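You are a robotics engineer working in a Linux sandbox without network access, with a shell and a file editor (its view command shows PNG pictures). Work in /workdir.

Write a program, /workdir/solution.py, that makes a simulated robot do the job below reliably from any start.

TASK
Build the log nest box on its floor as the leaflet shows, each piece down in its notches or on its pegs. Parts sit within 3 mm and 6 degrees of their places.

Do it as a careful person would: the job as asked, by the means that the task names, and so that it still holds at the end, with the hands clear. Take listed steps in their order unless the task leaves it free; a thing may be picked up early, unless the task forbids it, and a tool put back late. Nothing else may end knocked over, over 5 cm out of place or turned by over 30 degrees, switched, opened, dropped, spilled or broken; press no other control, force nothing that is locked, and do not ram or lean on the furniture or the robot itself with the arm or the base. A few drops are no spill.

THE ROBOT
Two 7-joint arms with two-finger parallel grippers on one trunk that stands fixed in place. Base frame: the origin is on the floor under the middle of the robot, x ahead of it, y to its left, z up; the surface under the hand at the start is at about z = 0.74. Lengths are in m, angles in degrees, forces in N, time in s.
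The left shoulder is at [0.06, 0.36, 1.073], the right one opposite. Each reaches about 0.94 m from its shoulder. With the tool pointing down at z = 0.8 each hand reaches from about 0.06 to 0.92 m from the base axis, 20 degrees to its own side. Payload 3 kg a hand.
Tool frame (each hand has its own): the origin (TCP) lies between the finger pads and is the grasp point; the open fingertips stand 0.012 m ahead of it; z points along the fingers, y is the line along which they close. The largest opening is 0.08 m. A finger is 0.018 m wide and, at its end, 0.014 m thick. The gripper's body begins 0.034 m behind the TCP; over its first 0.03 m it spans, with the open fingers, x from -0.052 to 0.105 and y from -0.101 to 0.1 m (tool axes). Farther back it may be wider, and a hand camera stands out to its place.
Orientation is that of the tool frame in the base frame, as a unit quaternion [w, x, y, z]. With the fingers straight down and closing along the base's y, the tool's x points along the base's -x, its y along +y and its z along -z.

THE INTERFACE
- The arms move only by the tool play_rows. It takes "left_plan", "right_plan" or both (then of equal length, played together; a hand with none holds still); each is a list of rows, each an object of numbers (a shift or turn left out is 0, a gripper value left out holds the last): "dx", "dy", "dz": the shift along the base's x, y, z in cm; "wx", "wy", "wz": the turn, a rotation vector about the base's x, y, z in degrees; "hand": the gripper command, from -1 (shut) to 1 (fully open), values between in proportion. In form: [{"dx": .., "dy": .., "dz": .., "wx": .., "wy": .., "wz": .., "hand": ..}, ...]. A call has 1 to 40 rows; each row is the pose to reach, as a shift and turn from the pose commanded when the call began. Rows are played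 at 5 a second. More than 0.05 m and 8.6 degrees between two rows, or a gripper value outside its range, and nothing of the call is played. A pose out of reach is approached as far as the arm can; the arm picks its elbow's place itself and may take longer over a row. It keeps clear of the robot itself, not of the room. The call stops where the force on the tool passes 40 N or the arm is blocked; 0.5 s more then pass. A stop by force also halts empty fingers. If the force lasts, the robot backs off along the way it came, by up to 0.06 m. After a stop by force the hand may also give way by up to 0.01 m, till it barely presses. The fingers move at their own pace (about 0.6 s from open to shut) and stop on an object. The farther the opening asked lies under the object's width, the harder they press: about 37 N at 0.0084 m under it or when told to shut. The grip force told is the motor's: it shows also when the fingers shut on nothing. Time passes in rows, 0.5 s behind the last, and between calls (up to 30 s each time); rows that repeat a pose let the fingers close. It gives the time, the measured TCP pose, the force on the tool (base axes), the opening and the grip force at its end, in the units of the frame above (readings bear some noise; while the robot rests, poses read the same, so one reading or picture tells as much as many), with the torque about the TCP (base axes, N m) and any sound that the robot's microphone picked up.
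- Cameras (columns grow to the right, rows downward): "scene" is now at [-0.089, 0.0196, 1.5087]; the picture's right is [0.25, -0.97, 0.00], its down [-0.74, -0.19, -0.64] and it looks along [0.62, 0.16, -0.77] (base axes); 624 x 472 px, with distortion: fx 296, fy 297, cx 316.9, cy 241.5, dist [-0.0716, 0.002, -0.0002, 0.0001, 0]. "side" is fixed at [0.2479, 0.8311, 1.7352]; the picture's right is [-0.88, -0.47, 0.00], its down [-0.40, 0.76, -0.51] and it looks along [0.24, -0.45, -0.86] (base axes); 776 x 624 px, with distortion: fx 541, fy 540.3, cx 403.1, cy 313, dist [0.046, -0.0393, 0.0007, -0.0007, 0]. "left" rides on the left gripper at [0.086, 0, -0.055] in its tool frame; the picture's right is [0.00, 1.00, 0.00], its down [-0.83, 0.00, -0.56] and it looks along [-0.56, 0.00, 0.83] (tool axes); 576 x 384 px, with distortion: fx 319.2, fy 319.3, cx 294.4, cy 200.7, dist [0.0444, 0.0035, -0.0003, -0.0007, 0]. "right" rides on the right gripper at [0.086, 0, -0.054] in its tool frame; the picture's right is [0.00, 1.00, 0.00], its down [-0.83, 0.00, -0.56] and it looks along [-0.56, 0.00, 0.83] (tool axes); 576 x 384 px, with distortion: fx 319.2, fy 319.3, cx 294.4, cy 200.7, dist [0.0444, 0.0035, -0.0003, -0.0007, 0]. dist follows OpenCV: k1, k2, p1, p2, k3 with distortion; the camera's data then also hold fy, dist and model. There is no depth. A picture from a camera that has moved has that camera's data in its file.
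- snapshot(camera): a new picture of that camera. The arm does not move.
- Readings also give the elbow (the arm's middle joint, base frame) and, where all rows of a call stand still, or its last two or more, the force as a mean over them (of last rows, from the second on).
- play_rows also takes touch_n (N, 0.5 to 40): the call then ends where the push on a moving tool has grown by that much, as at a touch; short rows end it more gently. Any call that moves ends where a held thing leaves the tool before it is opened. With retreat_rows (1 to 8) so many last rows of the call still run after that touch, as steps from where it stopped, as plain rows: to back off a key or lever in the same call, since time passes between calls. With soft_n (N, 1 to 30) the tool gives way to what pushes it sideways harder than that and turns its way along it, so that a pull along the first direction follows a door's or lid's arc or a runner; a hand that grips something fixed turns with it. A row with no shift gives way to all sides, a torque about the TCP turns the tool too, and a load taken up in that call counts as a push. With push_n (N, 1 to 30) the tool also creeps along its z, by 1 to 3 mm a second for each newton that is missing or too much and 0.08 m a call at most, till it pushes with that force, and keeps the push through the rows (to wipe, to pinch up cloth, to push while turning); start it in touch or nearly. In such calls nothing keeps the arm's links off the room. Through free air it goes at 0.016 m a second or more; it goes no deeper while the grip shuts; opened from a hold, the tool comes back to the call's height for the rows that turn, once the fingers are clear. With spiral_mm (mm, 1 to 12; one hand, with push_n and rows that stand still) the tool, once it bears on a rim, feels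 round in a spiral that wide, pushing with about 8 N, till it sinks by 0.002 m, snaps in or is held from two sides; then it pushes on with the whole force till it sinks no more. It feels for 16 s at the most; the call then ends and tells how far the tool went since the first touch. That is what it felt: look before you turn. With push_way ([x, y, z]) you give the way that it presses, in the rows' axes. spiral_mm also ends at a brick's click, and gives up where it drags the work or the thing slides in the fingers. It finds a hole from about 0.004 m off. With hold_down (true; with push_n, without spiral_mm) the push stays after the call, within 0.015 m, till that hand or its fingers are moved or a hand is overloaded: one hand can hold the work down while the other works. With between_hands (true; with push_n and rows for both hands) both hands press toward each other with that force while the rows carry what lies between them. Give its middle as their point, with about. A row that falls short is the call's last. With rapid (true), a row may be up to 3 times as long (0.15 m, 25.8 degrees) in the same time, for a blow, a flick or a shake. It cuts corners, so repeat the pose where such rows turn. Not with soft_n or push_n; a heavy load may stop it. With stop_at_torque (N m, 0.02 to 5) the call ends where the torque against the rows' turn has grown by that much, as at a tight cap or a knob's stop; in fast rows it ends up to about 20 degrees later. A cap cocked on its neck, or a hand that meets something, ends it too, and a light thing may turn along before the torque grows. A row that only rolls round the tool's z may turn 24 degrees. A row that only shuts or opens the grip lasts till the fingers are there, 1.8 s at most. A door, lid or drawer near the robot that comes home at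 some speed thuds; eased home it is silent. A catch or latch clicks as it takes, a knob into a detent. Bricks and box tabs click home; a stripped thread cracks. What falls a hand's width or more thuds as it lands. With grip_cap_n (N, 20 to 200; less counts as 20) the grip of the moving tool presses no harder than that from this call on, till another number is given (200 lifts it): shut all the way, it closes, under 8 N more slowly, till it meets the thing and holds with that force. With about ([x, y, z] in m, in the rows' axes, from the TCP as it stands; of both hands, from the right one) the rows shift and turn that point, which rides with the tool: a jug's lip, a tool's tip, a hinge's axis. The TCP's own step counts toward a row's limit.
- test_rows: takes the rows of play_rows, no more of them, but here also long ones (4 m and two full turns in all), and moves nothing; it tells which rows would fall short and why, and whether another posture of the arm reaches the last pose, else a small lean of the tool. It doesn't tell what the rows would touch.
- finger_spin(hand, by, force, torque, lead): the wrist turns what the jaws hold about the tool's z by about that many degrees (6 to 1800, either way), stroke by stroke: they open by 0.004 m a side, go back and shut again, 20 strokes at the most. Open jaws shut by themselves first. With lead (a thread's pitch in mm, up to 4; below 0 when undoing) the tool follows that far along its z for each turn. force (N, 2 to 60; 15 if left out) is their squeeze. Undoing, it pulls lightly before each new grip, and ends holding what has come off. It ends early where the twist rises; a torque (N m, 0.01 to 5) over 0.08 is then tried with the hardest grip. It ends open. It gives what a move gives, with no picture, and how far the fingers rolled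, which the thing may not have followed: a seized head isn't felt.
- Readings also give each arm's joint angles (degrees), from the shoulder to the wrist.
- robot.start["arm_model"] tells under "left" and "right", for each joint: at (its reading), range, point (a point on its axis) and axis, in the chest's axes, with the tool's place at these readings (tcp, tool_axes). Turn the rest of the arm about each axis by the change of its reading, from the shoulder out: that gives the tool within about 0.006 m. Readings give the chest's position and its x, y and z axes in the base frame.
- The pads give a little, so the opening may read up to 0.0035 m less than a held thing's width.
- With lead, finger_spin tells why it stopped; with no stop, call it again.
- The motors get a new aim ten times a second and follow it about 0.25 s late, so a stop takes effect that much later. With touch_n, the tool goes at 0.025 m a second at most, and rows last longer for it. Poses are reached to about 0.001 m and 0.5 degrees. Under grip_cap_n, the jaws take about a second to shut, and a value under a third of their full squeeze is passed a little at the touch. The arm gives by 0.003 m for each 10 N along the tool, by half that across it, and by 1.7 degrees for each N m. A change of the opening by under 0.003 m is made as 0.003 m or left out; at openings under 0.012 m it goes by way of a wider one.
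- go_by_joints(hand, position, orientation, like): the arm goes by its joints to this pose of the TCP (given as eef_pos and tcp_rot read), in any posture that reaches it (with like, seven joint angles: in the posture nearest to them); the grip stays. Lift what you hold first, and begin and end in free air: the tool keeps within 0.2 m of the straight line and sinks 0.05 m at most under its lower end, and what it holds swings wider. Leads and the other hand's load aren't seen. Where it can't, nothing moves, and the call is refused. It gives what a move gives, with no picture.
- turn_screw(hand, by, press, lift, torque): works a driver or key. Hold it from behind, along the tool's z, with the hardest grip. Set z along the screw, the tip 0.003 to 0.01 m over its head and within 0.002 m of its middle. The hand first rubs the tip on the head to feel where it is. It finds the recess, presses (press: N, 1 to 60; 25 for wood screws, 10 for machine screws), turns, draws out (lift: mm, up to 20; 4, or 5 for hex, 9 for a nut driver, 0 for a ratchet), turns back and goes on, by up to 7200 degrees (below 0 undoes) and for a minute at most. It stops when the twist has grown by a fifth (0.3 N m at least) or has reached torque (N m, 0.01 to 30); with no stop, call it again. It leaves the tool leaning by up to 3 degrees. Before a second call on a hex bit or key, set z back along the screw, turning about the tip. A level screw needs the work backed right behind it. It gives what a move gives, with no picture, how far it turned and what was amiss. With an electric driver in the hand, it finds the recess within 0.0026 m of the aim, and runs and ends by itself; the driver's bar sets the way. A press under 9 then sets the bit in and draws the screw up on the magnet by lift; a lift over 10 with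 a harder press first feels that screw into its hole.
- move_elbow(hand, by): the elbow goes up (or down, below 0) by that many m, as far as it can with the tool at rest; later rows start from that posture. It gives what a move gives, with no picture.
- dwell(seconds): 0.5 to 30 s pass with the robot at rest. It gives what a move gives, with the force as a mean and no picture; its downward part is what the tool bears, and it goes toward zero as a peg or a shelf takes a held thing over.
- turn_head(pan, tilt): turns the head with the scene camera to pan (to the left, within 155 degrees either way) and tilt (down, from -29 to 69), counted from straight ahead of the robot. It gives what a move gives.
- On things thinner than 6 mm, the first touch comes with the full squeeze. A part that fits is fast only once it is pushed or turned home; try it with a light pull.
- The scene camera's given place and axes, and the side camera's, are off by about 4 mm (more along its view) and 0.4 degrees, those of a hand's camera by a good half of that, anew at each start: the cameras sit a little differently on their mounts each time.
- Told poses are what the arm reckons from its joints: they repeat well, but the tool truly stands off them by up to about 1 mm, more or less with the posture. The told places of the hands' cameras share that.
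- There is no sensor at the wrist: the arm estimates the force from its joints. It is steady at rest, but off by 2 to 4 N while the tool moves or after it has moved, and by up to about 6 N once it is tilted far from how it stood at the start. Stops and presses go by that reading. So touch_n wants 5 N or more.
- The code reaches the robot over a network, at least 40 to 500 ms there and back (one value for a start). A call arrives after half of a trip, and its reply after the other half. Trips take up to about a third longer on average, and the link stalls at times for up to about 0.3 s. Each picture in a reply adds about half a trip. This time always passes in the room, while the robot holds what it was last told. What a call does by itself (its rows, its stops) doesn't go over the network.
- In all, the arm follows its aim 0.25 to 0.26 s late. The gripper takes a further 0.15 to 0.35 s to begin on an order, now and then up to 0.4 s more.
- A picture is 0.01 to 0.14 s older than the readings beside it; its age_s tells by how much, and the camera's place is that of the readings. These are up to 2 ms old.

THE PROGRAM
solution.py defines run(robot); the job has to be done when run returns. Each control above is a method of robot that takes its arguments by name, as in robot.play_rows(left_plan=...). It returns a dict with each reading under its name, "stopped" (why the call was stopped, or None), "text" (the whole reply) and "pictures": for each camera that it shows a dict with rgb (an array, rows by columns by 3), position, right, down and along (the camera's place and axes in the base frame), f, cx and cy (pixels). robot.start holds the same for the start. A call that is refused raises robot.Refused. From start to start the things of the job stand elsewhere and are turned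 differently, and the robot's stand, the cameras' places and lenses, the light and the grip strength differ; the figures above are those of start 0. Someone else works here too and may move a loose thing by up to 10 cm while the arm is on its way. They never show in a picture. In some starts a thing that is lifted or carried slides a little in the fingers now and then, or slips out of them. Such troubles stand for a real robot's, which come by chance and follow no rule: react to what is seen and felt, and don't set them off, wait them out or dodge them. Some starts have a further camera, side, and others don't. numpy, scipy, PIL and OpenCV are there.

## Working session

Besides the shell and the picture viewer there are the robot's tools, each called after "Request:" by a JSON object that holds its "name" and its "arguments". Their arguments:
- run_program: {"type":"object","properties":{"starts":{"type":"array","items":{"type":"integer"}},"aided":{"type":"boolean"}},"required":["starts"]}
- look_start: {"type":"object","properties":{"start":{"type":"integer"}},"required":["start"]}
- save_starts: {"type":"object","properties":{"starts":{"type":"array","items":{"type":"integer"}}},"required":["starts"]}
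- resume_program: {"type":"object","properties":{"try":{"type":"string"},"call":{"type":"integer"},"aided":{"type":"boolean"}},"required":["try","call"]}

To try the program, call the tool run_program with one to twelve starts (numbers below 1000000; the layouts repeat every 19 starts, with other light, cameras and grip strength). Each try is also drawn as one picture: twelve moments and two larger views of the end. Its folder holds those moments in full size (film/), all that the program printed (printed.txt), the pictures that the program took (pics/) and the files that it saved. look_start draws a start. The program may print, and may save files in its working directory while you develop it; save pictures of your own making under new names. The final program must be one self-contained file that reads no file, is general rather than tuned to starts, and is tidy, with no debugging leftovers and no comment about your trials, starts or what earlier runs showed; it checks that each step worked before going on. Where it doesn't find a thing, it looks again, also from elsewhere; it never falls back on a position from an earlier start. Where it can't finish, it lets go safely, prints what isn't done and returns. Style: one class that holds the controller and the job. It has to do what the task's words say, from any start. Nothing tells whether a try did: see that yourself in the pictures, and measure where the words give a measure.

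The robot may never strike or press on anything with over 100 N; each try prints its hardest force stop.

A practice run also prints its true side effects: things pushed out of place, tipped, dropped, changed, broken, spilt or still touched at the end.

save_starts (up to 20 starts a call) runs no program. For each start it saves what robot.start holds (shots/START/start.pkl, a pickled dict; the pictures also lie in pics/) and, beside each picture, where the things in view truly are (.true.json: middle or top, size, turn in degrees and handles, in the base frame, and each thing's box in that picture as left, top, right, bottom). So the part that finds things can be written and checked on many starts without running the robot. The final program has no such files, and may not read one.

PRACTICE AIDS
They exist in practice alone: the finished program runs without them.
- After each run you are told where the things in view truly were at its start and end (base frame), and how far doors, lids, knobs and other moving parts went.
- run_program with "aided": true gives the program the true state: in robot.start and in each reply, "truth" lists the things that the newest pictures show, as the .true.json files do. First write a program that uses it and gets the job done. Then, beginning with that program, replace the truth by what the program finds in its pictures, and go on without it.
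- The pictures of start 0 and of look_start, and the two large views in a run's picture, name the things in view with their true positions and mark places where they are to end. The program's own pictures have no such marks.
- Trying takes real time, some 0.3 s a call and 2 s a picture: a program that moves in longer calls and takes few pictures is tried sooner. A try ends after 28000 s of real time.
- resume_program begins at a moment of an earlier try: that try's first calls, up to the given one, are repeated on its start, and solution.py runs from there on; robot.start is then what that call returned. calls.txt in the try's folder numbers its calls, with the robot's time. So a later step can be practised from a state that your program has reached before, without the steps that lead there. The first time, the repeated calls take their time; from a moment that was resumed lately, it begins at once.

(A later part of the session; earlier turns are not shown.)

```bash
cd /workdir && cat src/c_arm.py src/d_job.py
```

```text
# ---------------------------------------------------------------- the hand and its ways to hold a part

UP = (0, 0, 1)
DOWN = np.diag([-1.0, 1.0, -1.0, 1.0])
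WRIST_BACK, WRIST_ASIDE, ARM_LENGTH = 0.207, 0.088, 0.714
# kind: width, height of the grasp point, and its shifts towards the hand's camera to build and to fetch with (mm)
GRASPS = {
    "long log": (22, 4.5, (18, 30, 4, 40, -15), (-35, 85, -85)),
    "short log": (22, 4.5, (3, 14, 24, -12, -24), (67, -67)),
    "ridge": (22, 4.5, (18, 30, 40, -18), (-35, 85, -85)),
    "gable": (22, 51, (0,), ()),
    "roof": (14, 19.5, (0, 15, -15, 28), ()),
    "chimney": (20, 22, (0,), ()),
}
# kind: width, place along the part's upright (mm) and turn (degrees) of the grips for one that lies on its side
SIDE_GRASPS = {"gable": [(56, 28, 0)], "chimney": [(20, 16, 0), (43, 21.5, 90)]}


@cache
def turns(kind):
    """The turns about its own upright that leave a part looking the same."""
    return [frame(yaw=yaw) for yaw in range(0, 360, 30 if kind == "chimney" else 180)]


def hand_boxes(shut, opening):
    """The hand as columns along the tool's z (mm): from x, to x, from |y|, to |y|, and how far ahead each reaches."""
    inner, outer = shut / 2, opening / 2
    return np.array([(-9, 9, inner, outer + 14, 12), (-10, 10, inner, outer + 20, -7), (-11, 11, inner, outer + 27, -14),
                     (-35, 35, -1, 104, -31), (-55, -30, -1, 21, -42), (30, 116, -1, 21, -41), (-98, 98, -1, 98, -102)])


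def gap_to(cloud, tool, boxes):
    """The least distance (mm, 40 at most) between the hand's columns and the cloud."""
    local = apply(inv(tool), cloud) / MM
    local = local[(abs(local[:, :2]) < 160).all(1) & (local[:, 2] < boxes[:, 4].max() + 40)]
    x, y, z = local[:, :1], abs(local[:, 1:2]), local[:, 2:]
    x0, x1, y0, y1, ahead = boxes.T
    return np.maximum.reduce([x0 - x, x - x1, np.where(y0 < 0, -99, y0 - y), y - y1, z - ahead]).min(initial=40)


def gap_to_table(tool, boxes):
    corners = np.array([(x, y, b[4]) for b in boxes for x in b[:2] for y in (b[3], -b[3])]) * MM
    return (apply(tool, corners)[:, 2].min() - TABLE) / MM


def grips_from_above(width, height, shifts, ends=(), rolls=()):
    """Grips with the hand upright, pitched or rolled. A rough one serves to fetch a part, not to build with."""
    for (rank, shift), pitch, roll in product(enumerate(shifts + ends), (0, 12, -12, 22, -22, 32, 42), (0, *rolls)):
        lean = frame(-shift * MM, 0, 0 if roll else height * MM, roll=roll) @ frame(pitch=pitch)
        tilt = np.radians(abs(pitch))
        back = (height + roll ** 2 / 100 + abs(roll) / 7 if roll else 0) + 9 * np.tan(tilt) - 12 * (1 / np.cos(tilt) - 1)
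        rough = bool(roll or shift in ends)
        cost = 0.4 * rank + abs(pitch) / 8 + abs(roll) / 2 + 8 * rough
        yield Record(pose=lean @ frame(z=back * MM) @ DOWN, width=width, cost=cost, rough=rough)


@cache
def grips(kind, rough=False):
    """Ways to hold a part, upright or fallen, the plainest first. Each has the tool's pose in the part's frame."""
    found = list(grips_from_above(*GRASPS[kind], (7, -7, 12, -12, 16, -16, 20, -20) if kind in LOGS else ()))
    for lie in lies(kind)[1:]:
        if kind in LOGS:
            found += [changed(grip, pose=inv(lie) @ grip.pose, rough=True) for grip in found if grip.pose[2, 2] < -0.5]
        for width, height, yaw in SIDE_GRASPS.get(kind, ()):
            found += [changed(grip, pose=frame(z=height * MM) @ inv(lie) @ frame(yaw=yaw) @ grip.pose, rough=True)
                      for grip in grips_from_above(width, 4.5, (0,))]
    for pitch in (45, -45, 60, -60) if kind == "chimney" else ():
        found.append(Record(pose=frame(z=14 * MM, pitch=pitch) @ frame(z=7.5 * MM) @ DOWN, width=20, cost=5, rough=False))
    return [changed(grip, hand=hand) for grip in cheapest(found) if rough or not grip.rough
            if gap_to(SHAPES[kind].cloud, grip.pose, hand_boxes(grip.width + 12, grip.width + 12)) > 0.8 for hand in HANDS]


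def grips_of(holds):
    return list({id(hold.grip): hold.grip for hold in holds}.values())


def fingertips(part):
    """Tool poses, in the part's level frame, that set the shut fingertips on its top, each with its lean."""
    points = apply(lie_of(part), part.shape.points)
    end = points[:, 0].max() / MM - 12
    top = points[abs(points[:, 0]) > 5 * MM, 2].max()
    for x, yaw, pitch in product((20, -20, end, -end) if part.kind in LOGS else (0,), range(0, 360, 90), (0, 28, -28)):
        spot = frame(x * MM, points[:, 1].mean(), top, yaw, pitch)
        yield spot @ frame(-9 * np.sign(pitch) * MM, 0, 12 * MM) @ DOWN, abs(pitch)


def slides(part):
    """The ways, in its level frame, in which fingertips on its top can drag a part without tipping it over."""
    flat = part.kind == "roof" or (part.kind == "gable" and lie_of(part) is not UPRIGHT)
    return [axis * length * MM for axis in np.eye(3)[: 1 + flat] for length in (-60, -30, 30, 60)]


def second_grip(part):
    """How the second hand takes a log or a gable over from the hand that found it on its side."""
    return frame(55 * MM, 0, part.shape.low[2] + 17.5 * MM, pitch=45) @ DOWN


def meeting(part, grip):
    """Where a part is handed over: before the chest, with each hand leaning in from its own side."""
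    first, second = grip.pose[:3, 2], second_grip(part)[:3, 2]
    left, up = (second - first) * (1 if grip.hand == "left" else -1), -first - second
    pose = np.eye(4)
    pose[:3, :3] = [axis / norm(axis) for axis in (np.cross(left, up), left, up)]
    return frame(0.46, 0, TABLE + 0.32, pitch=-25) @ pose


def backed(tool, distance):
    return tool @ frame(z=-distance * MM)


def raised(pose, distance, way=UP):
    return frame(*np.multiply(way, distance * MM)) @ pose


# ---------------------------------------------------------------- the controller and the job

# outward bearing, radius and lean of the hand for the overview; it also waits at the first
LOOKOUTS = ((42, 0.38, 16), (0, 0.38, 24), (-46, 0.4, 20), (-34, 0.67, 8), (-12, 0.67, 8), (10, 0.67, 8), (32, 0.67, 8))
WAITING_JOINTS = [-20, -21, -20, 136, -6, 80, 6]
MOST_SETBACKS, MOST_MOVES = 7, 20
ON_TABLE = spread(8, 8, 0.4, 0.05, 0.05, 4)
ANYHOW = spread(8, 8, 6, 15, 5, 5)
HOUSE = spread(2, 2, 0.6, 0.08, 0.08, 0.7)
IN_HAND = spread(5, 0.4, 2, 0.7, 3, 0.4)
SLIDE = spread(4, 0.4, 2.5, 0.5, 3, 0.4)
IN_PLACE = spread(2, 2, 3, 2, 2, 1.5)
PLAY = spread(1, 1, 0.01, 0.001, 0.001, 0.5)


def leeway(part):
    """How far a loose part may be from where it was last seen."""
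    return IN_PLACE if askew(part) else np.kron(np.eye(2), abs(lie_of(part)[:3, :3].T)) @ ON_TABLE


class NestBoxBuilder:
    """Finds the parts, and builds them up piece by piece. What goes amiss raises a RuntimeError and is tried anew."""

    def __init__(self, robot):
        self.robot = robot
        self.readings = robot.start
        arms = robot.start["arm_model"]
        self.shoulders = {h: np.add(robot.start["chest position"], arms[h]["point"][0]) for h in HANDS}
        self.wrist_middles = {h: np.mean(arms[h]["range"][6]) * np.sign(arms[h]["axis"][6][2]) for h in HANDS}
        self.mounts = {hand: np.eye(4) for hand in HANDS}
        self.calibrated = False
        self.house = []
        self.aim = np.eye(4)
        self.loose = []
        self.fixtures = []
        self.ground = None
        self.held = None
        self.reaching = None
        self.mishaps = []
        self.setbacks = 0

    # ------------------------------------------------------------ moving

    def tool(self, hand):
        pose = frame(*self.readings[hand + "_eef_pos"])
        pose[:3, :3] = Rotation.from_quat(np.roll(self.readings[hand + "_tcp_rot"], -1)).as_matrix()
        return pose

    def width(self, hand):
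        return self.readings[hand + "_width"] / MM

    def polar(self, hand, tool):
        """A tool pose seen from the shoulder: bearing, radius, height, twist against the bearing, and two leans."""
        x, y, _ = tool[:3, 3] - self.shoulders[hand]
        bearing, middle = np.degrees(np.arctan2(y, x)), self.wrist_middles[hand]
        turned = tool @ DOWN
        yaw = np.degrees(np.arctan2(turned[1, 0] - turned[0, 1], turned[0, 0] + turned[1, 1]))
        lean = np.degrees(untwist(frame(yaw=-yaw) @ turned)[3:5])
        return np.array([bearing, np.hypot(x, y), tool[2, 3], (yaw - bearing - middle + 180) % 360 - 180 + middle, *lean])

    def from_polar(self, hand, polar):
        bearing, radius, z, yaw, *lean = polar
        return (frame(*self.shoulders[hand][:2], z, bearing) @ frame(radius, yaw=yaw)
                @ twist(np.r_[0, 0, 0, np.radians(lean), 0]) @ DOWN)

    def stretch(self, hand, tool):
        """How far the wrist has to be from the shoulder."""
        x, y, z = apply(inv(tool), self.shoulders[hand])
        return np.hypot(np.hypot(x, y) - WRIST_ASIDE, z + WRIST_BACK)

    def strain(self, hand, tool):
        """How awkward a pose is for the arm; infinite out of reach."""
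        stretch = self.stretch(hand, tool)
        if not 0.2 < stretch < ARM_LENGTH - 0.004:
            return np.inf
        yaw, *lean = self.polar(hand, tool)[3:]
        if abs(yaw - self.wrist_middles[hand]) > 152 + norm(lean) / 3:
            return np.inf
        return 0.03 / (ARM_LENGTH - stretch) + max(0.25 - stretch, 0) * 80 + (yaw / 130) ** 2

    def arm_gap(self, hand, tool, cloud):
        """The least distance (mm) between the cloud and the forearm, which keeps above the line from wrist to shoulder."""
        wrist = apply(tool, np.array([0, 0, -WRIST_BACK]))
        arm, tall = self.shoulders[hand] - wrist, cloud[cloud[:, 2] > wrist[2] - 0.13] - wrist
        return norm(tall - np.outer(np.clip(tall @ arm / (arm @ arm), 0, 1), arm), axis=1).min(initial=1) / MM - 80

    def rows(self, hand, poses, opening=None):
        start, rows, last = self.tool(hand), [], np.zeros(3)
        for pose in poses:
            turn = Rotation.from_matrix(pose[:3, :3] @ start[:3, :3].T).as_rotvec(degrees=True)
            last = min(turn, turn * (1 - 360 / max(norm(turn), 1e-9)), key=lambda way: norm(way - last))
            row = dict(zip(("dx", "dy", "dz", "wx", "wy", "wz"), np.r_[(pose - start)[:3, 3] * 100, last].tolist()))
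            rows.append(row if opening is None else {**row, "hand": float(np.clip(opening / 40 - 1, -1, 1))})
        return {hand + "_plan": rows}

    def play(self, hand, poses, opening=None, **options):
        """Plays the poses, and tells whether they were played to the end."""
        poses = [*poses, poses[-1]]
        for chunk in np.array_split(poses, -(-len(poses) // 40)):
            self.readings = self.robot.play_rows(**self.rows(hand, chunk, opening), **options)
            if self.held and self.width(self.held.hand) < self.held.width - 6:
                kind, self.held = self.held.part.kind, None
                raise RuntimeError(f"the {kind} left the fingers")
            if self.readings["stopped"]:
                return False
        return True

    def move(self, hand, goal):
        """Moves straight to the goal."""
        start = self.tool(hand)
        length, angle = apart(start, goal)
        count = int(max(length / 0.03, angle / 6)) + 1
        poses = [start @ twist(untwist(inv(start) @ goal) * (k + 1) / count) for k in range(count)]
        if not self.play(hand, poses) or apart(self.tool(hand), goal)[0] > 3 * MM:
            raise RuntimeError(f"the {hand} hand did not get where it should")

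    def withdraw(self, hand, way=None):
        """Draws the hand back that way, or else along its fingers, gently at first."""
        tool = self.tool(hand)
        self.play(hand, [raised(tool, far, -tool[:3, 2] if way is None else way) for far in (3, 9, 18, 32, 52, 74, 90)])
        self.reaching = None

    def set_fingers(self, hand, opening):
        return self.play(hand, [self.tool(hand)] * 2, opening)

    def scene(self):
        return self.house + self.loose + self.fixtures

    def route(self, hand, start, goal, load=None):
        """Poses that lead over everything, swinging about the shoulder; None if there is no clear way."""
        cloud = cloud_of(without(self.scene(), load and load.part))
        boxes = hand_boxes(0, 50)
        if load:
            local = apply(inv(load.seat), load.part.shape.cloud) / MM
            boxes = np.vstack([boxes] + [(cut[0, 0], cut[-1, 0], -1, abs(cut[:, 1]).max(), cut[:, 2].max())
                                         for cut in np.array_split(local[local[:, 0].argsort()], 6)])
        a, b = self.polar(hand, start), self.polar(hand, goal)
        wanted = min(28, *(gap_to(cloud, pose, boxes) - 2 for pose in (start, goal)))
        farthest = max(ARM_LENGTH - 0.006, *(self.stretch(hand, pose) for pose in (start, goal))) + 0.002
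        ways = sorted(product(np.arange(0, 0.25, 0.03), (1, 0.62, 0.5, 0.38)), key=lambda way: way[0] + 0.25 * (1 - way[1]))
        for rise, radius in ways:
            nodes = np.array([a, a, a, b, b, b])
            nodes[1:5, 2] = np.maximum(nodes[1:5, 2], min(a[2], b[2]) + rise)
            nodes[2:4, 1] = np.minimum(nodes[2:4, 1], radius)
            poses = []
            for one, other in zip(nodes, nodes[1:]):
                way = abs(other - one)
                length = norm([np.radians(way[0]) * max(one[1], other[1]), way[1], way[2]])
                count = int(np.ceil(max(length / 0.042, norm([abs((other - one)[[0, 3]].sum()), *way[4:]]) / 7)))
                poses += [self.from_polar(hand, one + (other - one) * (k + 1) / count) for k in range(count)]
            if all(self.stretch(hand, pose) < farthest and gap_to(cloud, pose, boxes) >= wanted
                   and self.arm_gap(hand, pose, cloud) > 0 and gap_to_table(pose, boxes) > 10 for pose in poses):
                return poses or [goal]
        return None

    def travel(self, hand, goal, opening=None, exact=True):
        load = self.held if self.held and self.held.hand == hand else None
        poses = self.route(hand, self.tool(hand), goal, load)
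        if poses is None:
            raise RuntimeError(f"no clear way for the {hand} hand")
        if not self.play(hand, poses, opening):
            raise RuntimeError(f"the {hand} hand was stopped on its way ({self.readings['stopped']})")
        if exact and apart(self.tool(hand), goal)[0] > 3 * MM:
            self.move(hand, goal)

    def wound_up(self, hand):
        """Whether the shoulder's first and third joints have turned against each other."""
        joints = self.readings[hand + "_joint angles"]
        return abs(joints[0] - joints[2]) > 45

    def lookout(self, hand, bearing, radius, lean):
        return self.from_polar(hand, (bearing * np.sign(self.shoulders[hand][1]), radius, TABLE + 0.34, 0, 0, lean))

    def park(self, hand):
        goal = self.lookout(hand, *LOOKOUTS[0])
        if apart(self.tool(hand), goal)[0] > 0.01:
            self.travel(hand, goal, 80, exact=False)
        if self.wound_up(hand):
            orientation = np.roll(Rotation.from_matrix(goal[:3, :3]).as_quat(), 1).tolist()
            self.readings = self.robot.go_by_joints(hand=hand, position=goal[:3, 3].tolist(), orientation=orientation,
                                                    like=WAITING_JOINTS)

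    # ------------------------------------------------------------ looking

    def look(self, hand):
        picture = self.robot.snapshot(camera=hand)["pictures"][hand]
        view = make_view(picture, hand, self.tool(hand), self.width(hand) * MM)
        view.pose = view.told @ self.mounts[hand]
        return view

    def look_from(self, hand, poses):
        self.park(other_than(hand))
        views = []
        for pose in poses:
            self.travel(hand, pose, 80, exact=False)
            views.append(self.look(hand))
            views[-1].colours = colours(views[-1])
        return views

    def overview(self):
        """Pictures of the whole table from both hands; after repeated setbacks they are taken from elsewhere."""
        sway = 6 * (max(self.setbacks - 1, 0) % 3)
        places = [(bearing - sway, radius, lean) for bearing, radius, lean in LOOKOUTS]
        return [view for hand in HANDS for view in self.look_from(hand, [self.lookout(hand, *at) for at in places])]

    def nearer_hand(self, spot):
        return min(HANDS, key=lambda hand: norm(self.shoulders[hand] - spot))

    def close_views(self, hand, spot, back=0.0):
        """Pictures from two sides, and so far back, of a spot or of the nearest one that the hand can get over."""
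        bearing, radius = self.polar(hand, frame(*spot[:2]))[:2]
        height, cloud = cloud_of(self.house)[:, 2].max() + 0.12 + back, cloud_of(self.scene())
        over = self.from_polar(hand, (bearing, np.clip(radius, 0.36, 0.68), height, 0, 0, 0))[:3, 3]
        poses = [frame(*over, bearing + yaw) @ frame(-back, pitch=8) @ DOWN for yaw in (-80, 80)]
        return self.look_from(hand, [pose for pose in poses if self.berth(hand, pose, 80, cloud)[0] < 3])
```

```bash
cd /workdir && sed -n 1,270p src/e_job.py
```

```text
    def survey(self):
        """Finds the table, the leaflet, the house and the loose parts anew."""
        views = self.overview()
        self.ground = find_ground(views)
        self.fixtures = [find_leaflet(views, self.ground)]
        self.ground *= 1 - hull_of(height_map(self.fixtures) > 20 * MM, 0)
        guesses = [part for part in candidates(views, SECTIONS, 0.45) if self.ground[cells(part.pose[:3, 3])]]
        if not self.calibrated:
            likeliest = []
            for part in guesses:
                if len(likeliest) < 14 and not clashes(part, likeliest):
                    likeliest.append(part)
            fit(views, [([part], ON_TABLE) for part in likeliest], self.fixtures, (6, 5, 4, 3, 2, 2), self.mounts)
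        self.loose = []
        self.find_house(views, [part.pose for part in guesses if part.kind == "floor"])
        self.find_loose(views, [part for part in guesses if part.kind != "floor"])
        if not self.calibrated:
            self.calibrate(views)
        self.find_missing(views)
        for count in range(1, len(self.house))[-2:]:
            if not self.sits(views, self.house[count]):
                del self.house[count:]
                self.find_missing(views)
                break
        self.find_ridge(views)

    def calibrate(self, views):
        """Finds how each camera truly sits on its hand."""
        for hand in HANDS[::-1]:
            middle = self.shoulders[hand][:2] * [1, 0.6] + [0.42, 0]
            spots = [part.pose[:2, 3] for part in self.house + self.loose]
            views += self.close_views(hand, min(spots, key=lambda spot: norm(spot - middle)))
        bodies = [([part], leeway(part)) for part in self.house + self.loose]
        fit(views, bodies, self.scene(), (8, 5, 3, 2, 2, 2), self.mounts)
        self.calibrated = True

    def house_at(self, pose, count):
        """The floor, lying flat at that place, with so many pieces on it."""
        floor = resting("floor", *pose[:2, 3], heading(pose))
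        return [make_part("floor", floor)] + [make_part(kind, floor @ place) for kind, place in STEPS[:count]]

    def pieces_to_come(self):
        return self.house_at(self.house[0].pose, len(STEPS))[len(self.house):]

    def find_house(self, views, poses):
        """Finds the house where it stood or at one of the poses, with the next piece if that has come to sit."""
        options = []
        for pose in [part.pose for part in self.house[:1]] + poses:
            if self.house and pose[:3, 0] @ self.house[0].pose[:3, 0] < 0:
                pose = pose @ frame(yaw=180)
            house = self.house_at(pose, len(self.house[1:]))
            near = best_views(views, house[0])
            fit(near, [(house, ON_TABLE)], house + self.fixtures, (8, 6, 4, 3, 2))
            options.append((joint_agreement(near, house, house + self.fixtures), house))
        score, house = max(options, key=lambda option: option[0], default=(0, None))
        if score < 0.5:
            raise RuntimeError("the floor was not found")
        self.house = house
        self.house += [piece for piece in self.pieces_to_come()[:1] if self.sits(views, piece)]

    def sits(self, views, piece):
        """Whether the pictures show a piece of the house in its place."""
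        seen, near, scene = changed(piece), best_views(views, piece), without(self.scene(), piece)
        fit(near, [([seen], IN_PLACE)], scene, (5, 4, 3, 2))
        off, angle = apart(seen.pose, piece.pose)
        return off < 2.5 * MM and angle < 5 and likeness(near, seen, scene) > 0.62

    def missing(self):
        """How many parts of each kind are needed and not found yet. The ridge counts as a long log."""
        needed = Counter(piece.kind.replace("ridge", "long log") for piece in self.pieces_to_come())
        return needed - Counter(part.kind for part in self.loose)

    def find_loose(self, views, guesses):
        """Finds the parts that stand on the table, and logs that lie on their sides."""
        bars = [*product(("long log", "short log"), lies("long log")[:2]), ("gable", UPRIGHT)]
        found = []
        for guess in guesses:
            if clashes(guess, self.scene() + found):
                continue
            options = [make_part(kind, resting(kind, *guess.pose[:2, 3], heading(guess.pose), lie))
                       for kind, lie in (bars if SECTIONS[guess.kind][0] == "wood" else [(guess.kind, UPRIGHT)])]
            best = likeliest_fit(views, options, leeway, self.scene() + found)
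            if best.likeness > 0.72:
                found.append(best)
        for part in sorted(found, key=lambda part: -part.likeness):
            if self.missing()[part.kind]:
                self.loose.append(part)

    def find_missing(self, views):
        """Seeks the missing parts in any pose; failing that, looks closely where things went amiss and at the house."""
        spots = [self.house[0].pose[:3, 3], *self.mishaps[-1:]]
        while self.missing():
            if any([self.find_fallen(views, kind) for kind in self.missing()]):
                continue
            if not spots:
                break
            spot = spots.pop()
            views += self.close_views(self.nearer_hand(spot), spot)

    def find_fallen(self, views, kind):
        """Seeks one more part of that kind, and tells whether it found one."""
        guesses = fallen_guesses(views, kind, self.scene(), self.ground)
        part = likeliest_fit(views, guesses, lambda part: ANYHOW, self.scene())
        if part.likeness < 0.62:
            return False
        if not askew(part):
            part.pose = settled(part)
            fit(best_views(views, part), [([part], leeway(part))], self.scene(), (4, 3, 2))
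        self.loose.append(part)
        return True

    def find_ridge(self, views):
        """Tells the ridge from the long logs by its peg."""
        if any(piece.kind == "ridge" for piece in self.house):
            return
        options = [(peg_likeness(views, pose, without(self.scene(), log)), log, pose)
                   for log in self.loose if log.kind == "long log"
                   for pose in [log.pose, log.pose @ frame(roll=180)][: 1 if lie_of(log) is UPRIGHT else 2]]
        score, log, pose = max(options, key=lambda option: option[0], default=(0, None, None))
        if score > (0.5 if self.missing()["long log"] else 0):
            log.kind, log.shape, log.pose = "ridge", SHAPES["ridge"], pose

    # ------------------------------------------------------------ planning

    def berth(self, hand, tool, width, cloud):
        """What it costs to have the hand there with that width between its fingers, and the opening that suits best."""
        best = (np.inf, None)
        strain = np.inf if tool[2, 2] > -0.45 else max(self.strain(hand, pose) for pose in (tool, backed(tool, 90)))
        if strain < np.inf and self.arm_gap(hand, tool, cloud) > 0:
            strain += 4 * min(sum(norm(tool[:3, 3] - spot) < 0.02 for spot in self.mishaps), 2)
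            for play in (1.5, 2.5, 3.5, 5, 8):
                boxes = hand_boxes(width, width + 2 * play)
                gap = gap_to(cloud, tool, boxes)
                if gap < 1 or gap_to_table(tool, boxes) < 0.4:
                    break
                best = min(best, (strain + 6 / (gap + 0.5) + 4 / play, width + 2 * play))
        return best

    def holds(self, part, obstacles, ways):
        """How those of the grips that can do so hold the part where it is."""
        cloud = cloud_of([other for other in without(obstacles, part) if distance(other, part) < 0.45])
        for grip, turn in product(ways, turns(part.kind)):
            cost, opening = self.berth(grip.hand, part.pose @ turn @ grip.pose, grip.width, cloud)
            if opening:
                yield Record(grip=grip, pose=part.pose @ turn, opening=opening, berth=cost, cost=grip.cost + cost)

    def effort(self, part, obstacles):
        """The cost of the best way to take a part up."""
        return min((hold.cost for hold in islice(self.holds(part, obstacles, grips(part.kind, True)), 12)), default=99)

    def make_plan(self, act, part, take, goal, cost=0.0, **more):
        """A plan to take a part by that hold and bring it to the goal; up is the way in which it comes off there."""
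        plan = Record(act=act, part=part, hand=take.grip.hand, start=take.pose, grip=take.grip.pose, seat=take.grip.pose,
                      width=take.grip.width, opening=take.opening, release=take.opening, goal=goal, up=UP,
                      cost=take.cost + cost)
        return changed(plan, **more)

    def carries(self, act, part, takes, goal, **more):
        """The plans that bring a part from one of these holds to the goal."""
        puts = self.holds(make_part(part.kind, goal), without(self.scene(), part), grips_of(takes))
        return [self.make_plan(act, part, take, put.pose, put.berth, release=put.opening, **more)
                for put in puts for take in takes if take.grip is put.grip]

    def first_workable(self, plans):
        """The cheapest of the plans whose whole way is clear and within the arm's reach."""
        for plan in cheapest(plans, 25):
            self.park(other_than(plan.hand))
            if self.wound_up(plan.hand) and not self.held:
                self.park(plan.hand)
            take, put = plan.start @ plan.grip, plan.goal @ plan.grip
            lifted = self.tool(plan.hand) if self.held else backed(take, 90)
            there = self.route(plan.hand, self.tool(plan.hand), lifted)
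            across = self.route(plan.hand, lifted, raised(put, 70, plan.up), plan)
            if there and across:
                poses = there[::-5][::-1] + [take] + across[::5] + across[-1:] + [put]
                if not any("fall short" in key for key in self.robot.test_rows(**self.rows(plan.hand, poses))):
                    return plan
        return None

    def room(self, obstacles):
        """A map of how far each cell is from the obstacles and the table's rim."""
        free = cv2.erode(self.ground, np.ones((31, 31))) * (height_map(obstacles) < 2 * MM)
        return cv2.distanceTransform(free.astype(np.uint8), cv2.DIST_L2, 5) * CELL

    def free_spots(self, part, lie, obstacles):
        """Places and headings on the open table for a part, roomy and near ones first."""
        room, wanted = self.room(obstacles), 0.12 if part.kind == "gable" else 0.06
        places, spots = GRID[::12, ::12].reshape(-1, 2), []
        way = norm(places - part.pose[:2, 3], axis=1) + norm(places - self.house[0].pose[:2, 3], axis=1)
        for yaw in range(0, 180 if lie is UPRIGHT else 360, 30):
            footprint = apply(frame(yaw=yaw) @ lie, part.shape.cloud[::7])[:, :2]
            gap = room[cells(places[:, None] + footprint)].min(1)
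            spots += [(way[i] - 15 * min(gap[i], wanted), *places[i], yaw) for i in np.flatnonzero(gap > 0.022)]
        return [spot[1:] for spot in sorted(spots)]

    def plans_aside(self, part, takes, act):
        """Plans that bring a part from these holds to where it can be taken at ease, however far the house has grown."""
        kind, to_come = part.kind, self.pieces_to_come()
        obstacles = without(self.scene(), part) + to_come
        puts = cheapest(put for piece in [piece for piece in to_come if piece.kind == kind][:1]
                        for put in self.holds(piece, self.house, grips(kind)))
        usable = grips_of(put for put in puts if put.cost < puts[0].cost + 8) or grips(kind)
        lie = min(lies(kind), key=lambda lie: (lie @ takes[0].grip.pose)[2, 2])
        plans = []
        for spot in self.free_spots(part, lie, obstacles)[:1500]:
            later = make_part(kind, resting(kind, *spot, lie if kind == "chimney" else UPRIGHT))
            if options := self.carries(act, part, takes, resting(kind, *spot, lie)):
                if any(hold.berth < 2.5 for hold in self.holds(later, obstacles, usable[:20])):
                    plans.append(options)
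            if len(plans) == 6:
                break
        return sum(plans, [])

    def plan_aside(self, part, rough=False):
        takes = cheapest(islice(self.holds(part, self.scene(), grips(part.kind, rough)), 30), 6)
        return takes and self.first_workable(self.plans_aside(part, takes, self.fetch))

    def plan_shove(self, part):
        """A plan to slide a part with the shut fingertips to where it has more room."""
        others = without(self.scene(), part)
        room, cloud, plans = self.room(others), cloud_of(others), []
        before = room[cells(cloud_of([part]))]
        for way in slides(part):
            shift = level(part)[:3, :3] @ way
            after = [room[cells(cloud_of([part]) + share * shift)] for share in (0.5, 1)]
            gain = np.minimum(after[1], 0.1).mean() - np.minimum(before, 0.1).mean()
            if gain <= 0 or max(np.mean(gaps == 0) for gaps in after) > np.mean(before == 0) + 0.01:
                continue
            for (tips, lean), hand in product(fingertips(part), HANDS):
                tool = level(part) @ tips
                cost = max(self.berth(hand, pose, 0, cloud)[0] for pose in (tool, frame(*shift) @ tool))
                if cost < np.inf:
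                    grip = Record(hand=hand, pose=inv(part.pose) @ tool, width=0)
                    take = Record(grip=grip, pose=part.pose, opening=0, cost=cost + lean / 8 - 200 * gain)
                    plans.append(self.make_plan(self.shove, part, take, frame(*shift) @ part.pose))
        return self.first_workable(plans)

    def plan_righting(self, part):
        """A plan that takes a fallen part a step towards standing upright on the table."""
        if askew(part):
            return self.plan_aside(part) or self.plan_aside(part, True)
        plans = []
        ways = [grip for grip in grips(part.kind, True) if grip.pose[0, 2] > -0.01 and grip.pose[0, 3] < 6 * MM]
        for take in self.holds(part, self.scene(), ways):
            goal, hand = meeting(part, take.grip), take.grip.hand
            cost = self.strain(hand, goal @ take.grip.pose) + self.strain(other_than(hand), goal @ second_grip(part))
            plans.append(self.make_plan(self.hand_over, part, take, goal, cost, release=take.grip.width + 20))
        return self.first_workable(plans)

    def plan_access(self, parts):
        """A plan that moves one of the parts, or what hems it in, to a better place."""
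        efforts = [self.effort(part, self.scene()) for part in parts]
        blockers = [other for part, effort in zip(parts, efforts) for other in without(self.loose, *parts)
                    if distance(part, other) < 0.2 and effort > self.effort(part, without(self.scene(), other)) + 4]
        plans = chain((self.plan_aside(part) for part in blockers + parts),
                      (self.plan_aside(part, True) for part in parts + blockers),
                      (self.plan_shove(part) for part in parts if part.kind != "chimney" and not askew(part)))
        return next(filter(None, plans), None)

    def plan_building(self, parts, piece):
        """A plan that builds one of the parts in as that piece; those near the house go first."""
        plans = []
        for part in parts:
            takes = list(self.holds(part, self.scene(), grips(part.kind)))
            farness = 15 * min(distance(part, self.house[0]), 0.28)
            plans += [changed(plan, cost=plan.cost + farness) for plan in
                      self.carries(self.build_in, part, takes, piece.pose, up=piece.pose[:3, 2]) if plan.cost < 18]
        return self.first_workable(plans)

    def plan_next(self):
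```

```bash
cd /workdir && sed -n 270,520p src/e_job.py; cat src/z_dev.py
```

```text
    def plan_next(self):
        """The next thing to do: right what has fallen, clear away what the house would hem in, or build."""
        fallen = [part for part in self.loose if askew(part) or (lie_of(part) is not UPRIGHT and part.kind != "chimney")]
        for part in sorted(fallen, key=lambda part: -cloud_of([part])[:, 2].mean()):
            if plan := self.plan_righting(part) or self.plan_access([part]):
                return plan

        piece = self.pieces_to_come()[0]
        standing, grown = without(self.loose, *fallen), self.house + [piece] + self.fixtures
        hemmed = [part for part in standing if distance(part, self.house[0]) < 0.3
                  and self.effort(part, grown) > self.effort(part, self.fixtures) + 3]
        parts = [part for part in hemmed if part.kind == piece.kind][:1] or [part for part in standing if part.kind == piece.kind]
        for part in without(hemmed, *parts):
            if plan := self.plan_aside(part):
                return plan
        if plan := self.plan_building(parts, piece) or self.plan_access(parts):
            return plan
        raise RuntimeError(f"found no {piece.kind} that a hand can get at")

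    # ------------------------------------------------------------ handling

    def confirm(self, hand, part):
        """Looks whether a loose part and its neighbours lie as they should, and corrects the part's pose."""
        views, others = [self.look(hand)], without(self.scene(), part)
        fit(views, [([part], leeway(part))], self.scene(), (12, 8, 5, 3, 2, 2))
        rolled = likeness(views, changed(part, pose=part.pose @ frame(roll=90)), others) if part.kind in LOGS else 0
        if likeness(views, part, others) < max(0.6, rolled - 0.04):
            raise RuntimeError(f"the {part.kind} does not lie as expected")
        for other in without(self.loose, part):
            share, amount = agreement([shrunk(views[0])], other, self.scene())
            if amount > 30 and share < 0.35:
                raise RuntimeError(f"a {other.kind} is no longer where it was")

    def reach(self, hand, tool, opening):
        """Goes along the fingers to the pose, ready to stop at a touch."""
        self.reaching = Record(hand=hand, opening=opening)
        self.play(hand, [backed(tool, way) for way in range(85, -1, -5)], touch_n=8)
        if apart(self.tool(hand), tool)[0] > 3.5 * MM:
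            raise RuntimeError(f"the {hand} hand met something")

    def approach(self, plan):
        """Brings the fingers to the plan's part, after a close look at it."""
        plan.part.pose = plan.start
        self.travel(plan.hand, backed(plan.start @ plan.grip, 90), plan.opening)
        self.confirm(plan.hand, plan.part)
        self.reach(plan.hand, plan.part.pose @ plan.grip, plan.opening)

    def squeeze(self, hand, width):
        shut = self.set_fingers(hand, 0) or self.set_fingers(hand, 0)
        if not shut or abs(self.width(hand) - width) > 1 + width / 10:
            raise RuntimeError(f"the {hand} fingers did not close on their part")

    def pick(self, plan):
        """Takes the plan's part up. One that lies askew may be wedged, so it is drawn straight up."""
        self.approach(plan)
        self.squeeze(plan.hand, plan.width)
        self.loose, self.held = without(self.loose, plan.part), plan
        self.withdraw(plan.hand, UP if askew(plan.part) else None)

    def sight(self):
        """Measures how the held part sits in the fingers, and gives the picture."""
        plan = self.held
        views = [self.look(plan.hand)]
        plan.part.pose = self.tool(plan.hand) @ inv(plan.grip)
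        if plan.part.kind == "chimney":
            fit(views, [([plan.part], IN_HAND)], [], (16, 10, 6, 4, 3, 2))
        else:
            search([shrunk(views[0])], plan.part, SLIDE, IN_HAND)
        plan.seat = inv(plan.part.pose) @ self.tool(plan.hand)
        return views

    def sight_house(self):
        """Measures, in one picture, both the held part and where the house stands."""
        views = self.sight()
        self.house = self.house_at(self.house[0].pose, len(self.house) - 1)
        scene = self.scene() + [self.held.part]
        fit(views, [(self.house, HOUSE)], scene, (8, 5, 3, 2, 2))
        if joint_agreement(views, self.house, scene) < 0.35:
            raise RuntimeError("the house is no longer as it was")

    def lower(self, goal, start):
        """Brings the held part down onto the goal by touch, from that height, and tells how many mm it stays short."""
        plan = self.held
        heights = [*range(start, 20, -5), 20, 19, 17, *range(15, 0, -2), -0.3]
        self.reaching = Record(hand=plan.hand, opening=plan.release)
        self.play(plan.hand, [raised(goal, height, plan.up) @ plan.seat for height in heights], touch_n=8)
        return (self.tool(plan.hand) - goal @ plan.seat)[:3, 3] @ plan.up / MM

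    def release(self):
        """Lets go and draws the hand back."""
        plan, self.held = self.held, None
        self.set_fingers(plan.hand, plan.release)
        self.withdraw(plan.hand)

    def set_down(self, plan):
        self.travel(plan.hand, raised(plan.goal, 70) @ plan.seat)
        self.sight()
        self.move(plan.hand, raised(plan.goal, 45) @ plan.seat)
        self.lower(plan.goal, 40)
        self.release()
        plan.part.pose = plan.goal
        self.loose.append(plan.part)
        self.confirm(plan.hand, plan.part)

    def fetch(self, plan):
        self.pick(plan)
        self.set_down(plan)

    def put_away(self):
        """Sets the held part down on the open table."""
        held = self.held
        held.part.pose = self.tool(held.hand) @ inv(held.grip)
        grip = Record(hand=held.hand, pose=held.grip, width=held.width, cost=0)
        take = Record(grip=grip, pose=held.part.pose, opening=0, cost=0)
        plan = self.first_workable(self.plans_aside(held.part, [take], self.set_down))
        if not plan:
            raise RuntimeError(f"there is no place to put the {held.part.kind}")
        self.held = plan
        self.set_down(plan)

    def shove(self, plan):
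        """Presses lightly on the part's top and drags it."""
        self.approach(plan)
        tool, way = raised(plan.part.pose @ plan.grip, -2), (plan.goal - plan.start)[:3, 3]
        self.play(plan.hand, [frame(*way * share) @ tool for share in (0, 0, *np.linspace(0, 1, 13))])
        self.withdraw(plan.hand)
        plan.part.pose = plan.goal
        self.confirm(plan.hand, plan.part)

    def hand_over(self, plan):
        """One hand lifts a part that lies on its side; the other takes it over by its flanks and stands it up."""
        other, grip = other_than(plan.hand), second_grip(plan.part)
        self.pick(plan)
        self.travel(plan.hand, plan.goal @ plan.grip)
        self.sight()
        self.travel(other, backed(plan.part.pose @ grip, 90), 46)
        self.reach(other, plan.part.pose @ grip, 46)
        self.squeeze(other, 22)
        self.release()
        self.held = changed(plan, hand=other, grip=grip, seat=grip, width=22, release=38)
        self.put_away()

    def build_in(self, plan):
        hand, part = plan.hand, plan.part
        place = inv(self.house[0].pose) @ plan.goal

        def over(height):
            return raised(self.house[0].pose @ self.aim @ place, height, plan.up) @ plan.seat

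        self.pick(plan)
        self.travel(hand, over(70))
        self.sight_house()
        for height in (22, 32, 22):
            self.move(hand, over(height))
            self.sight_house()
            if self.lower(self.house[0].pose @ self.aim @ place, height - 2) < 3:
                break
        else:
            raise RuntimeError(f"the {part.kind} does not go down")
        self.release()
        views = [self.look(hand)]
        part.pose = self.house[0].pose @ place
        fit(views, [(self.house, HOUSE), ([part], IN_PLACE)], self.scene() + [part], (10, 7, 5, 3, 2, 2))
        off, angle = apart(part.pose, self.house[0].pose @ place)
        if off > 6 * MM or angle > 6 or likeness(views, part, self.scene()) < 0.5:
            raise RuntimeError(f"the {part.kind} does not sit in its place")
        self.house = self.house_at(self.house[0].pose, len(self.house))
        if len(self.house[1:]) in range(6, 17, 2):
            self.plumb()

    def plumb(self):
        """The play in the notches adds up: measures how far the top has strayed, and aims the next pieces against it."""
        floor, count, strays = self.house[0].pose, len(self.house[1:]), []
        for view in self.close_views(self.nearer_hand(floor[:3, 3]), floor[:3, 3], back=0.08):
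            house = self.house_at(floor, count)
            scene = house + self.loose + self.fixtures
            fit([view], [(house, HOUSE)], scene, (8, 5, 3, 2))
            fit([view], [(house[:3], PLAY), (house[-4:], PLAY)], scene, (3, 2, 2))
            strays.append(untwist(inv(house[0].pose) @ house[-1].pose @ inv(STEPS[count - 1][1])))
        if strays:
            self.aim = twist(np.clip(-1.5 * np.mean(strays, axis=0), -PLAY, PLAY))

    def clear_hands(self):
        """Draws back a hand that is down among the parts, and puts what is still held on the table."""
        if self.reaching:
            if not (self.held and self.held.hand == self.reaching.hand):
                self.set_fingers(self.reaching.hand, self.reaching.opening)
            self.withdraw(self.reaching.hand)
        if self.held:
            self.put_away()

    # ------------------------------------------------------------ the job

    def carry_out(self, plan):
        """Where a plan fails, its places are noted, so that the next one goes another way."""
        try:
            plan.act(plan)
        except RuntimeError:
            self.mishaps += [(plan.start @ plan.grip)[:3, 3], self.tool(plan.hand)[:3, 3]]
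            raise

    def build_next(self):
        """Gets one more piece to sit, and tells whether that succeeded. After a setback it takes stock anew."""
        count, sure = len(self.house), bool(self.house)
        self.mishaps, self.setbacks = [], 0
        for _ in range(MOST_MOVES):
            try:
                if sure:
                    self.carry_out(self.plan_next())
                else:
                    self.clear_hands()
                    self.survey()
                if len(self.house) > count:
                    return True
                sure = True
            except (RuntimeError, self.robot.Refused) as trouble:
                print(f"Step {len(self.house)}: {trouble}.")
                self.setbacks, sure = self.setbacks + 1, False
                if self.setbacks > MOST_SETBACKS:
                    break
        return False

    def build(self):
        while len(self.house) <= len(STEPS) and self.build_next():
            pass

    def finish(self):
        """Frees and parks both hands, and tells what is not done."""
        try:
            self.clear_hands()
            for hand in HANDS:
                self.park(hand)
        except (RuntimeError, self.robot.Refused) as trouble:
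            print(f"While clearing the hands: {trouble}.")
            if self.held:
                self.held.up, part = UP, self.held.part
                part.pose = self.tool(self.held.hand) @ inv(self.held.seat)
                height = int((cloud_of([part])[:, 2].min() - TABLE) / MM)
                self.lower(raised(part.pose, -height), height)
                self.release()
        left = [kind for kind, _ in STEPS[len(self.house[1:]):]]
        print(f"Not built in: {', '.join(left)}." if left else "The nest box is built.")


def run(robot):
    builder = NestBoxBuilder(robot)
    builder.build()
    builder.finish()


# ======== development hook (not part of the final program)
def run(robot):
    import pickle, time, traceback, os, builtins
    LOG = open('log.txt', 'w'); FITS = []; N = [0]; T = [0.0]; STATES = []; TRUTH = {}; TOOLS = {}
    def log(*a):
        builtins.print('[%d %.0fs]' % (N[0], T[0]), *a, file=LOG, flush=True)
    class Proxy:
        start = robot.start if 'arm_model' in robot.start else {**pickle.load(open('/workdir/shots/0/start.pkl', 'rb')), **robot.start}
        Refused = robot.Refused
        def __getattr__(s, name):
            def call(**k):
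                N[0] += 1
                o = getattr(robot, name)(**k)
                T[0] = o.get('time', T[0])
                if name == 'test_rows':
                    if any('fall short' in q for q in o): log('TEST', o['text'][:300])
                elif name != 'snapshot':
                    h = 'left' if 'left_plan' in k or k.get('hand') == 'left' else 'right'
                    TOOLS[N[0]] = (h, o[h + '_eef_pos'], o[h + '_tcp_rot'], o[h + '_width'], o[h + '_force'], o[h + '_joint angles'])
                    if name == 'go_by_joints': log('UNWIND', h, o[h + '_joint angles'])
                    if o['stopped'] or 'sound' in o['text'].lower() or 'heard' in o['text'].lower(): log('STOP', h, o['stopped'], o[h + '_eef_pos'], o[h + '_force'], o[h + '_width'], {q: v for q, v in o.items() if 'sound' in q or 'hear' in q})
                    if o[h + '_elbow'][2] < 1.05: log('low elbow', h, o[h + '_elbow'], o[h + '_joint angles'])
                elif 'truth' in o: TRUTH[N[0]] = o['truth']
                return o
            return call
    g = globals()
    def tw(T): return np.array2string(untwist(T) * [1e3, 1e3, 1e3, 57.3, 57.3, 57.3], precision=1, suppress_small=True, max_line_width=200)
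    def state(s): return {k: ([(p.kind, p.pose.copy()) for p in v] if k in ('house', 'loose', 'fixtures') else np.packbits(v > 0) if k == 'ground' else dict(v)) for k, v in vars(s).items() if k in ('house', 'loose', 'fixtures', 'ground', 'mounts') and v is not None}
    def dump(): pickle.dump((FITS, STATES, TRUTH, TOOLS), open('fits.pkl', 'wb'))
    real_fit = fit; QUIET = [0]
    def my_fit(views, bodies, scene, radii, mounts=None):
        before = [b[0][0].pose.copy() for b in bodies]
        real_fit(views, bodies, scene, radii, mounts)
        if mounts: log('mounts', *(tw(m) for m in mounts.values()))
        if len(views) == 1 and views[0].light.shape[0] > 300 and not QUIET[0]:
            FITS.append((views[0].n, views[0].hand, views[0].pose, views[0].width, [(p.kind, p.pose.copy()) for p in (scene + [q for b in bodies for q in b[0] if all(q is not r for r in scene)])], before))
            for (parts, sp), b in zip(bodies, before):
                sa = np.array([agreement(views, p, scene) for p in parts]); p = parts[0]
                log('   fit', p.kind, tw(inv(b) @ p.pose), 'like %.2f' % likeness(views, p, scene), 'agr %.2f amt %d' % (sa[:, 0] @ sa[:, 1] / (sa[:, 1].sum() + 1e-6), sa[:, 1].sum()),
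                    'rolled %.2f' % likeness(views, changed(p, pose=p.pose @ frame(roll=90)), without(scene, p)) if p.kind in LOGS else '')
    g['fit'] = my_fit
    real_search = search
    def my_search(views, part, *a):
        b = part.pose.copy(); real_search(views, part, *a); log('   search', part.kind, tw(inv(b) @ part.pose), 'agr %.2f' % agreement(views, part, [])[0])
        FITS.append((views[0].n, views[0].hand, views[0].pose, views[0].width, [(part.kind, part.pose.copy())], [b]))
    g['search'] = my_search
    rng = np.random.default_rng(int(abs(robot.start['left_eef_pos'][0]) * 1e4) + DEV_SEED)
    DEV_TOPPLE = list(TOPPLE)
    DROPS = {int(rng.choice(steps)): rng.uniform(*share) for steps, share in DEV_DROPS}
    class Dev(NestBoxBuilder):
        drop = None
        def look(s, hand):
            v = super().look(hand); v.n = N[0]; v.width = s.width(hand); return v
        def survey(s):
            n = N[0]; t = time.process_time()
            try: super().survey()
            finally:
                log('survey from', n, 'house', len(s.house) - 1, dict(Counter(p.kind for p in s.loose)), np.sort([getattr(p, 'likeness', 1) for p in s.loose])[:4].round(2), '%.0fs' % (time.process_time() - t))
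                for p in s.loose:
                    if askew(p) or lie_of(p) is not UPRIGHT: log('   fallen', p.kind, tw(p.pose), 'askew' if askew(p) else 'lying', '%.2f' % p.likeness)
        def plan_next(s):
            STATES.append((N[0], state(s))); dump()
            if len(s.house) > DEV_STOP: raise KeyError('stop')
            if DEV_TOPPLE:
                while DEV_TOPPLE:
                    kind = DEV_TOPPLE.pop()
                    plan = next(filter(None, (s.plan_aside(p) for p in s.loose if p.kind == kind and lie_of(p) is UPRIGHT)))
                    s.pick(plan); h = plan.hand; s.travel(h, raised(plan.goal, 90) @ plan.grip); a = rng.choice([-1, 1])
                    s.play(h, [raised(plan.goal, 90 - 3 * k) @ frame(roll=a * 7 * k) @ plan.grip for k in range(9)])
                    s.held = None; s.set_fingers(h, 50); s.play(h, [raised(plan.goal, 66 + 8 * k) @ frame(roll=a * 7 * (8 - k)) @ plan.grip for k in range(9)])
                    plan.part.pose = plan.goal @ frame(roll=90); s.loose.append(plan.part); log('DROP', kind, plan.goal[:2, 3].round(3))
                DEV_TOPPLE.clear(); raise RuntimeError('toppled')
            t = time.process_time(); plan = super().plan_next()
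            log('== step', len(s.house), plan.act.__name__, plan.hand, plan.part.kind, plan.part.pose[:2, 3].round(3), '->', plan.goal[:2, 3].round(3), 'cost %.1f open %d' % (plan.cost, plan.opening), 'grip', tw(plan.grip @ DOWN), '%.0fs' % (time.process_time() - t))
            s.drop = DROPS.pop(len(s.house), None) if plan.act.__name__ == 'build_in' else None
            return plan
        def travel(s, hand, goal, *a, **k):
            if s.drop is not None and s.held:
                poses = s.route(hand, s.tool(hand), goal, s.held); share, s.drop = s.drop, None
                s.play(hand, [s.tool(hand)] + poses[:int(len(poses) * share)]); log('DROP', s.held.part.kind, s.tool(hand)[:3, 3].round(3))
                a = rng.uniform(3, 7) * rng.choice([-1, 1]); s.play(hand, [s.tool(hand) @ frame(roll=k * a) for k in (1, 2, 3, 4)])
                s.set_fingers(hand, s.held.width + 10)
                s.set_fingers(hand, 0)
            super().travel(hand, goal, *a, **k)
        def around(s):
            f = s.house[0].pose; h = s.nearer_hand(f[:3, 3]); b = s.polar(h, f)[0]; cloud = cloud_of(s.scene())
            poses = [frame(*f[:2, 3], cloud_of(s.house)[:, 2].max() + 0.2, b + yaw) @ frame(-0.08, pitch=8) @ DOWN for yaw in (125, 40, 0, -40, -125)]
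            return s.look_from(h, [p for p in poses if s.berth(h, p, 80, cloud)[0] < 3])
        def look_from(s, hand, poses):
            V = super().look_from(hand, poses)
            for v in V: FITS.append((v.n, v.hand, v.pose, v.width, [(p.kind, p.pose.copy()) for p in s.scene()], 'view')) if QUIET[0] else 0
            return V
        def plumb(s):
            QUIET[0] = 1
            try:
                super().plumb(); R = s.house[0].pose[:2, :2]
                log('PLUMB', len(s.house) - 1, 'aim base', (R @ s.aim[:2, 3] * 1e3).round(2), 'yaw %.2f' % heading(s.aim))
                if len(s.house) - 1 in DEV_AROUND: s.around()
            finally: QUIET[0] = 0
        def finish(s):
            QUIET[0] = 1
            if len(s.house) > 20 and DEV_AROUND: s.around()
            super().finish()
        def lower(s, goal, *a):
            h = s.held.hand; f0 = np.array(s.readings[h + '_force']); r = super().lower(goal, *a)
            log('   lower short %.2f' % r, 'dF', (s.readings[h + '_force'] - f0).round(1), 'w', s.readings[h + '_width'], 'err', tw(inv(goal) @ s.tool(h) @ inv(s.held.seat))); return r
    job = Dev(Proxy()); t0 = time.time()
    g['print'] = lambda *a: (log('PRINT', *a), builtins.print('[%d]' % N[0], *a))
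    if DEV_RESUME:
        st = [q for k, q in pickle.load(open('/workdir/runs/%s/fits.pkl' % DEV_RESUME[0], 'rb'))[1] if k <= DEV_RESUME[1]][-1]
        job.calibrated = True; job.mounts = st['mounts']; job.house, job.loose, job.fixtures = ([make_part(*p) for p in st[k]] for k in ('house', 'loose', 'fixtures'))
        job.ground = np.unpackbits(st['ground'])[:GRID[..., 0].size].reshape(GRID.shape[:2]).astype(np.float32)
    try:
        if DEV_RESUME: job.survey()
        job.build(); job.finish()
    except Exception: log(traceback.format_exc()); builtins.print(traceback.format_exc()[-300:])
    STATES.append((N[0], state(job))); dump()
    builtins.print('built', len(job.house) - 1, 'real %.0f' % (time.time() - t0))


DEV_SEED = 0
DEV_AROUND = (10, 16)
DEV_RESUME = None
DEV_STOP = 99
TOPPLE = []
DEV_DROPS = []
```

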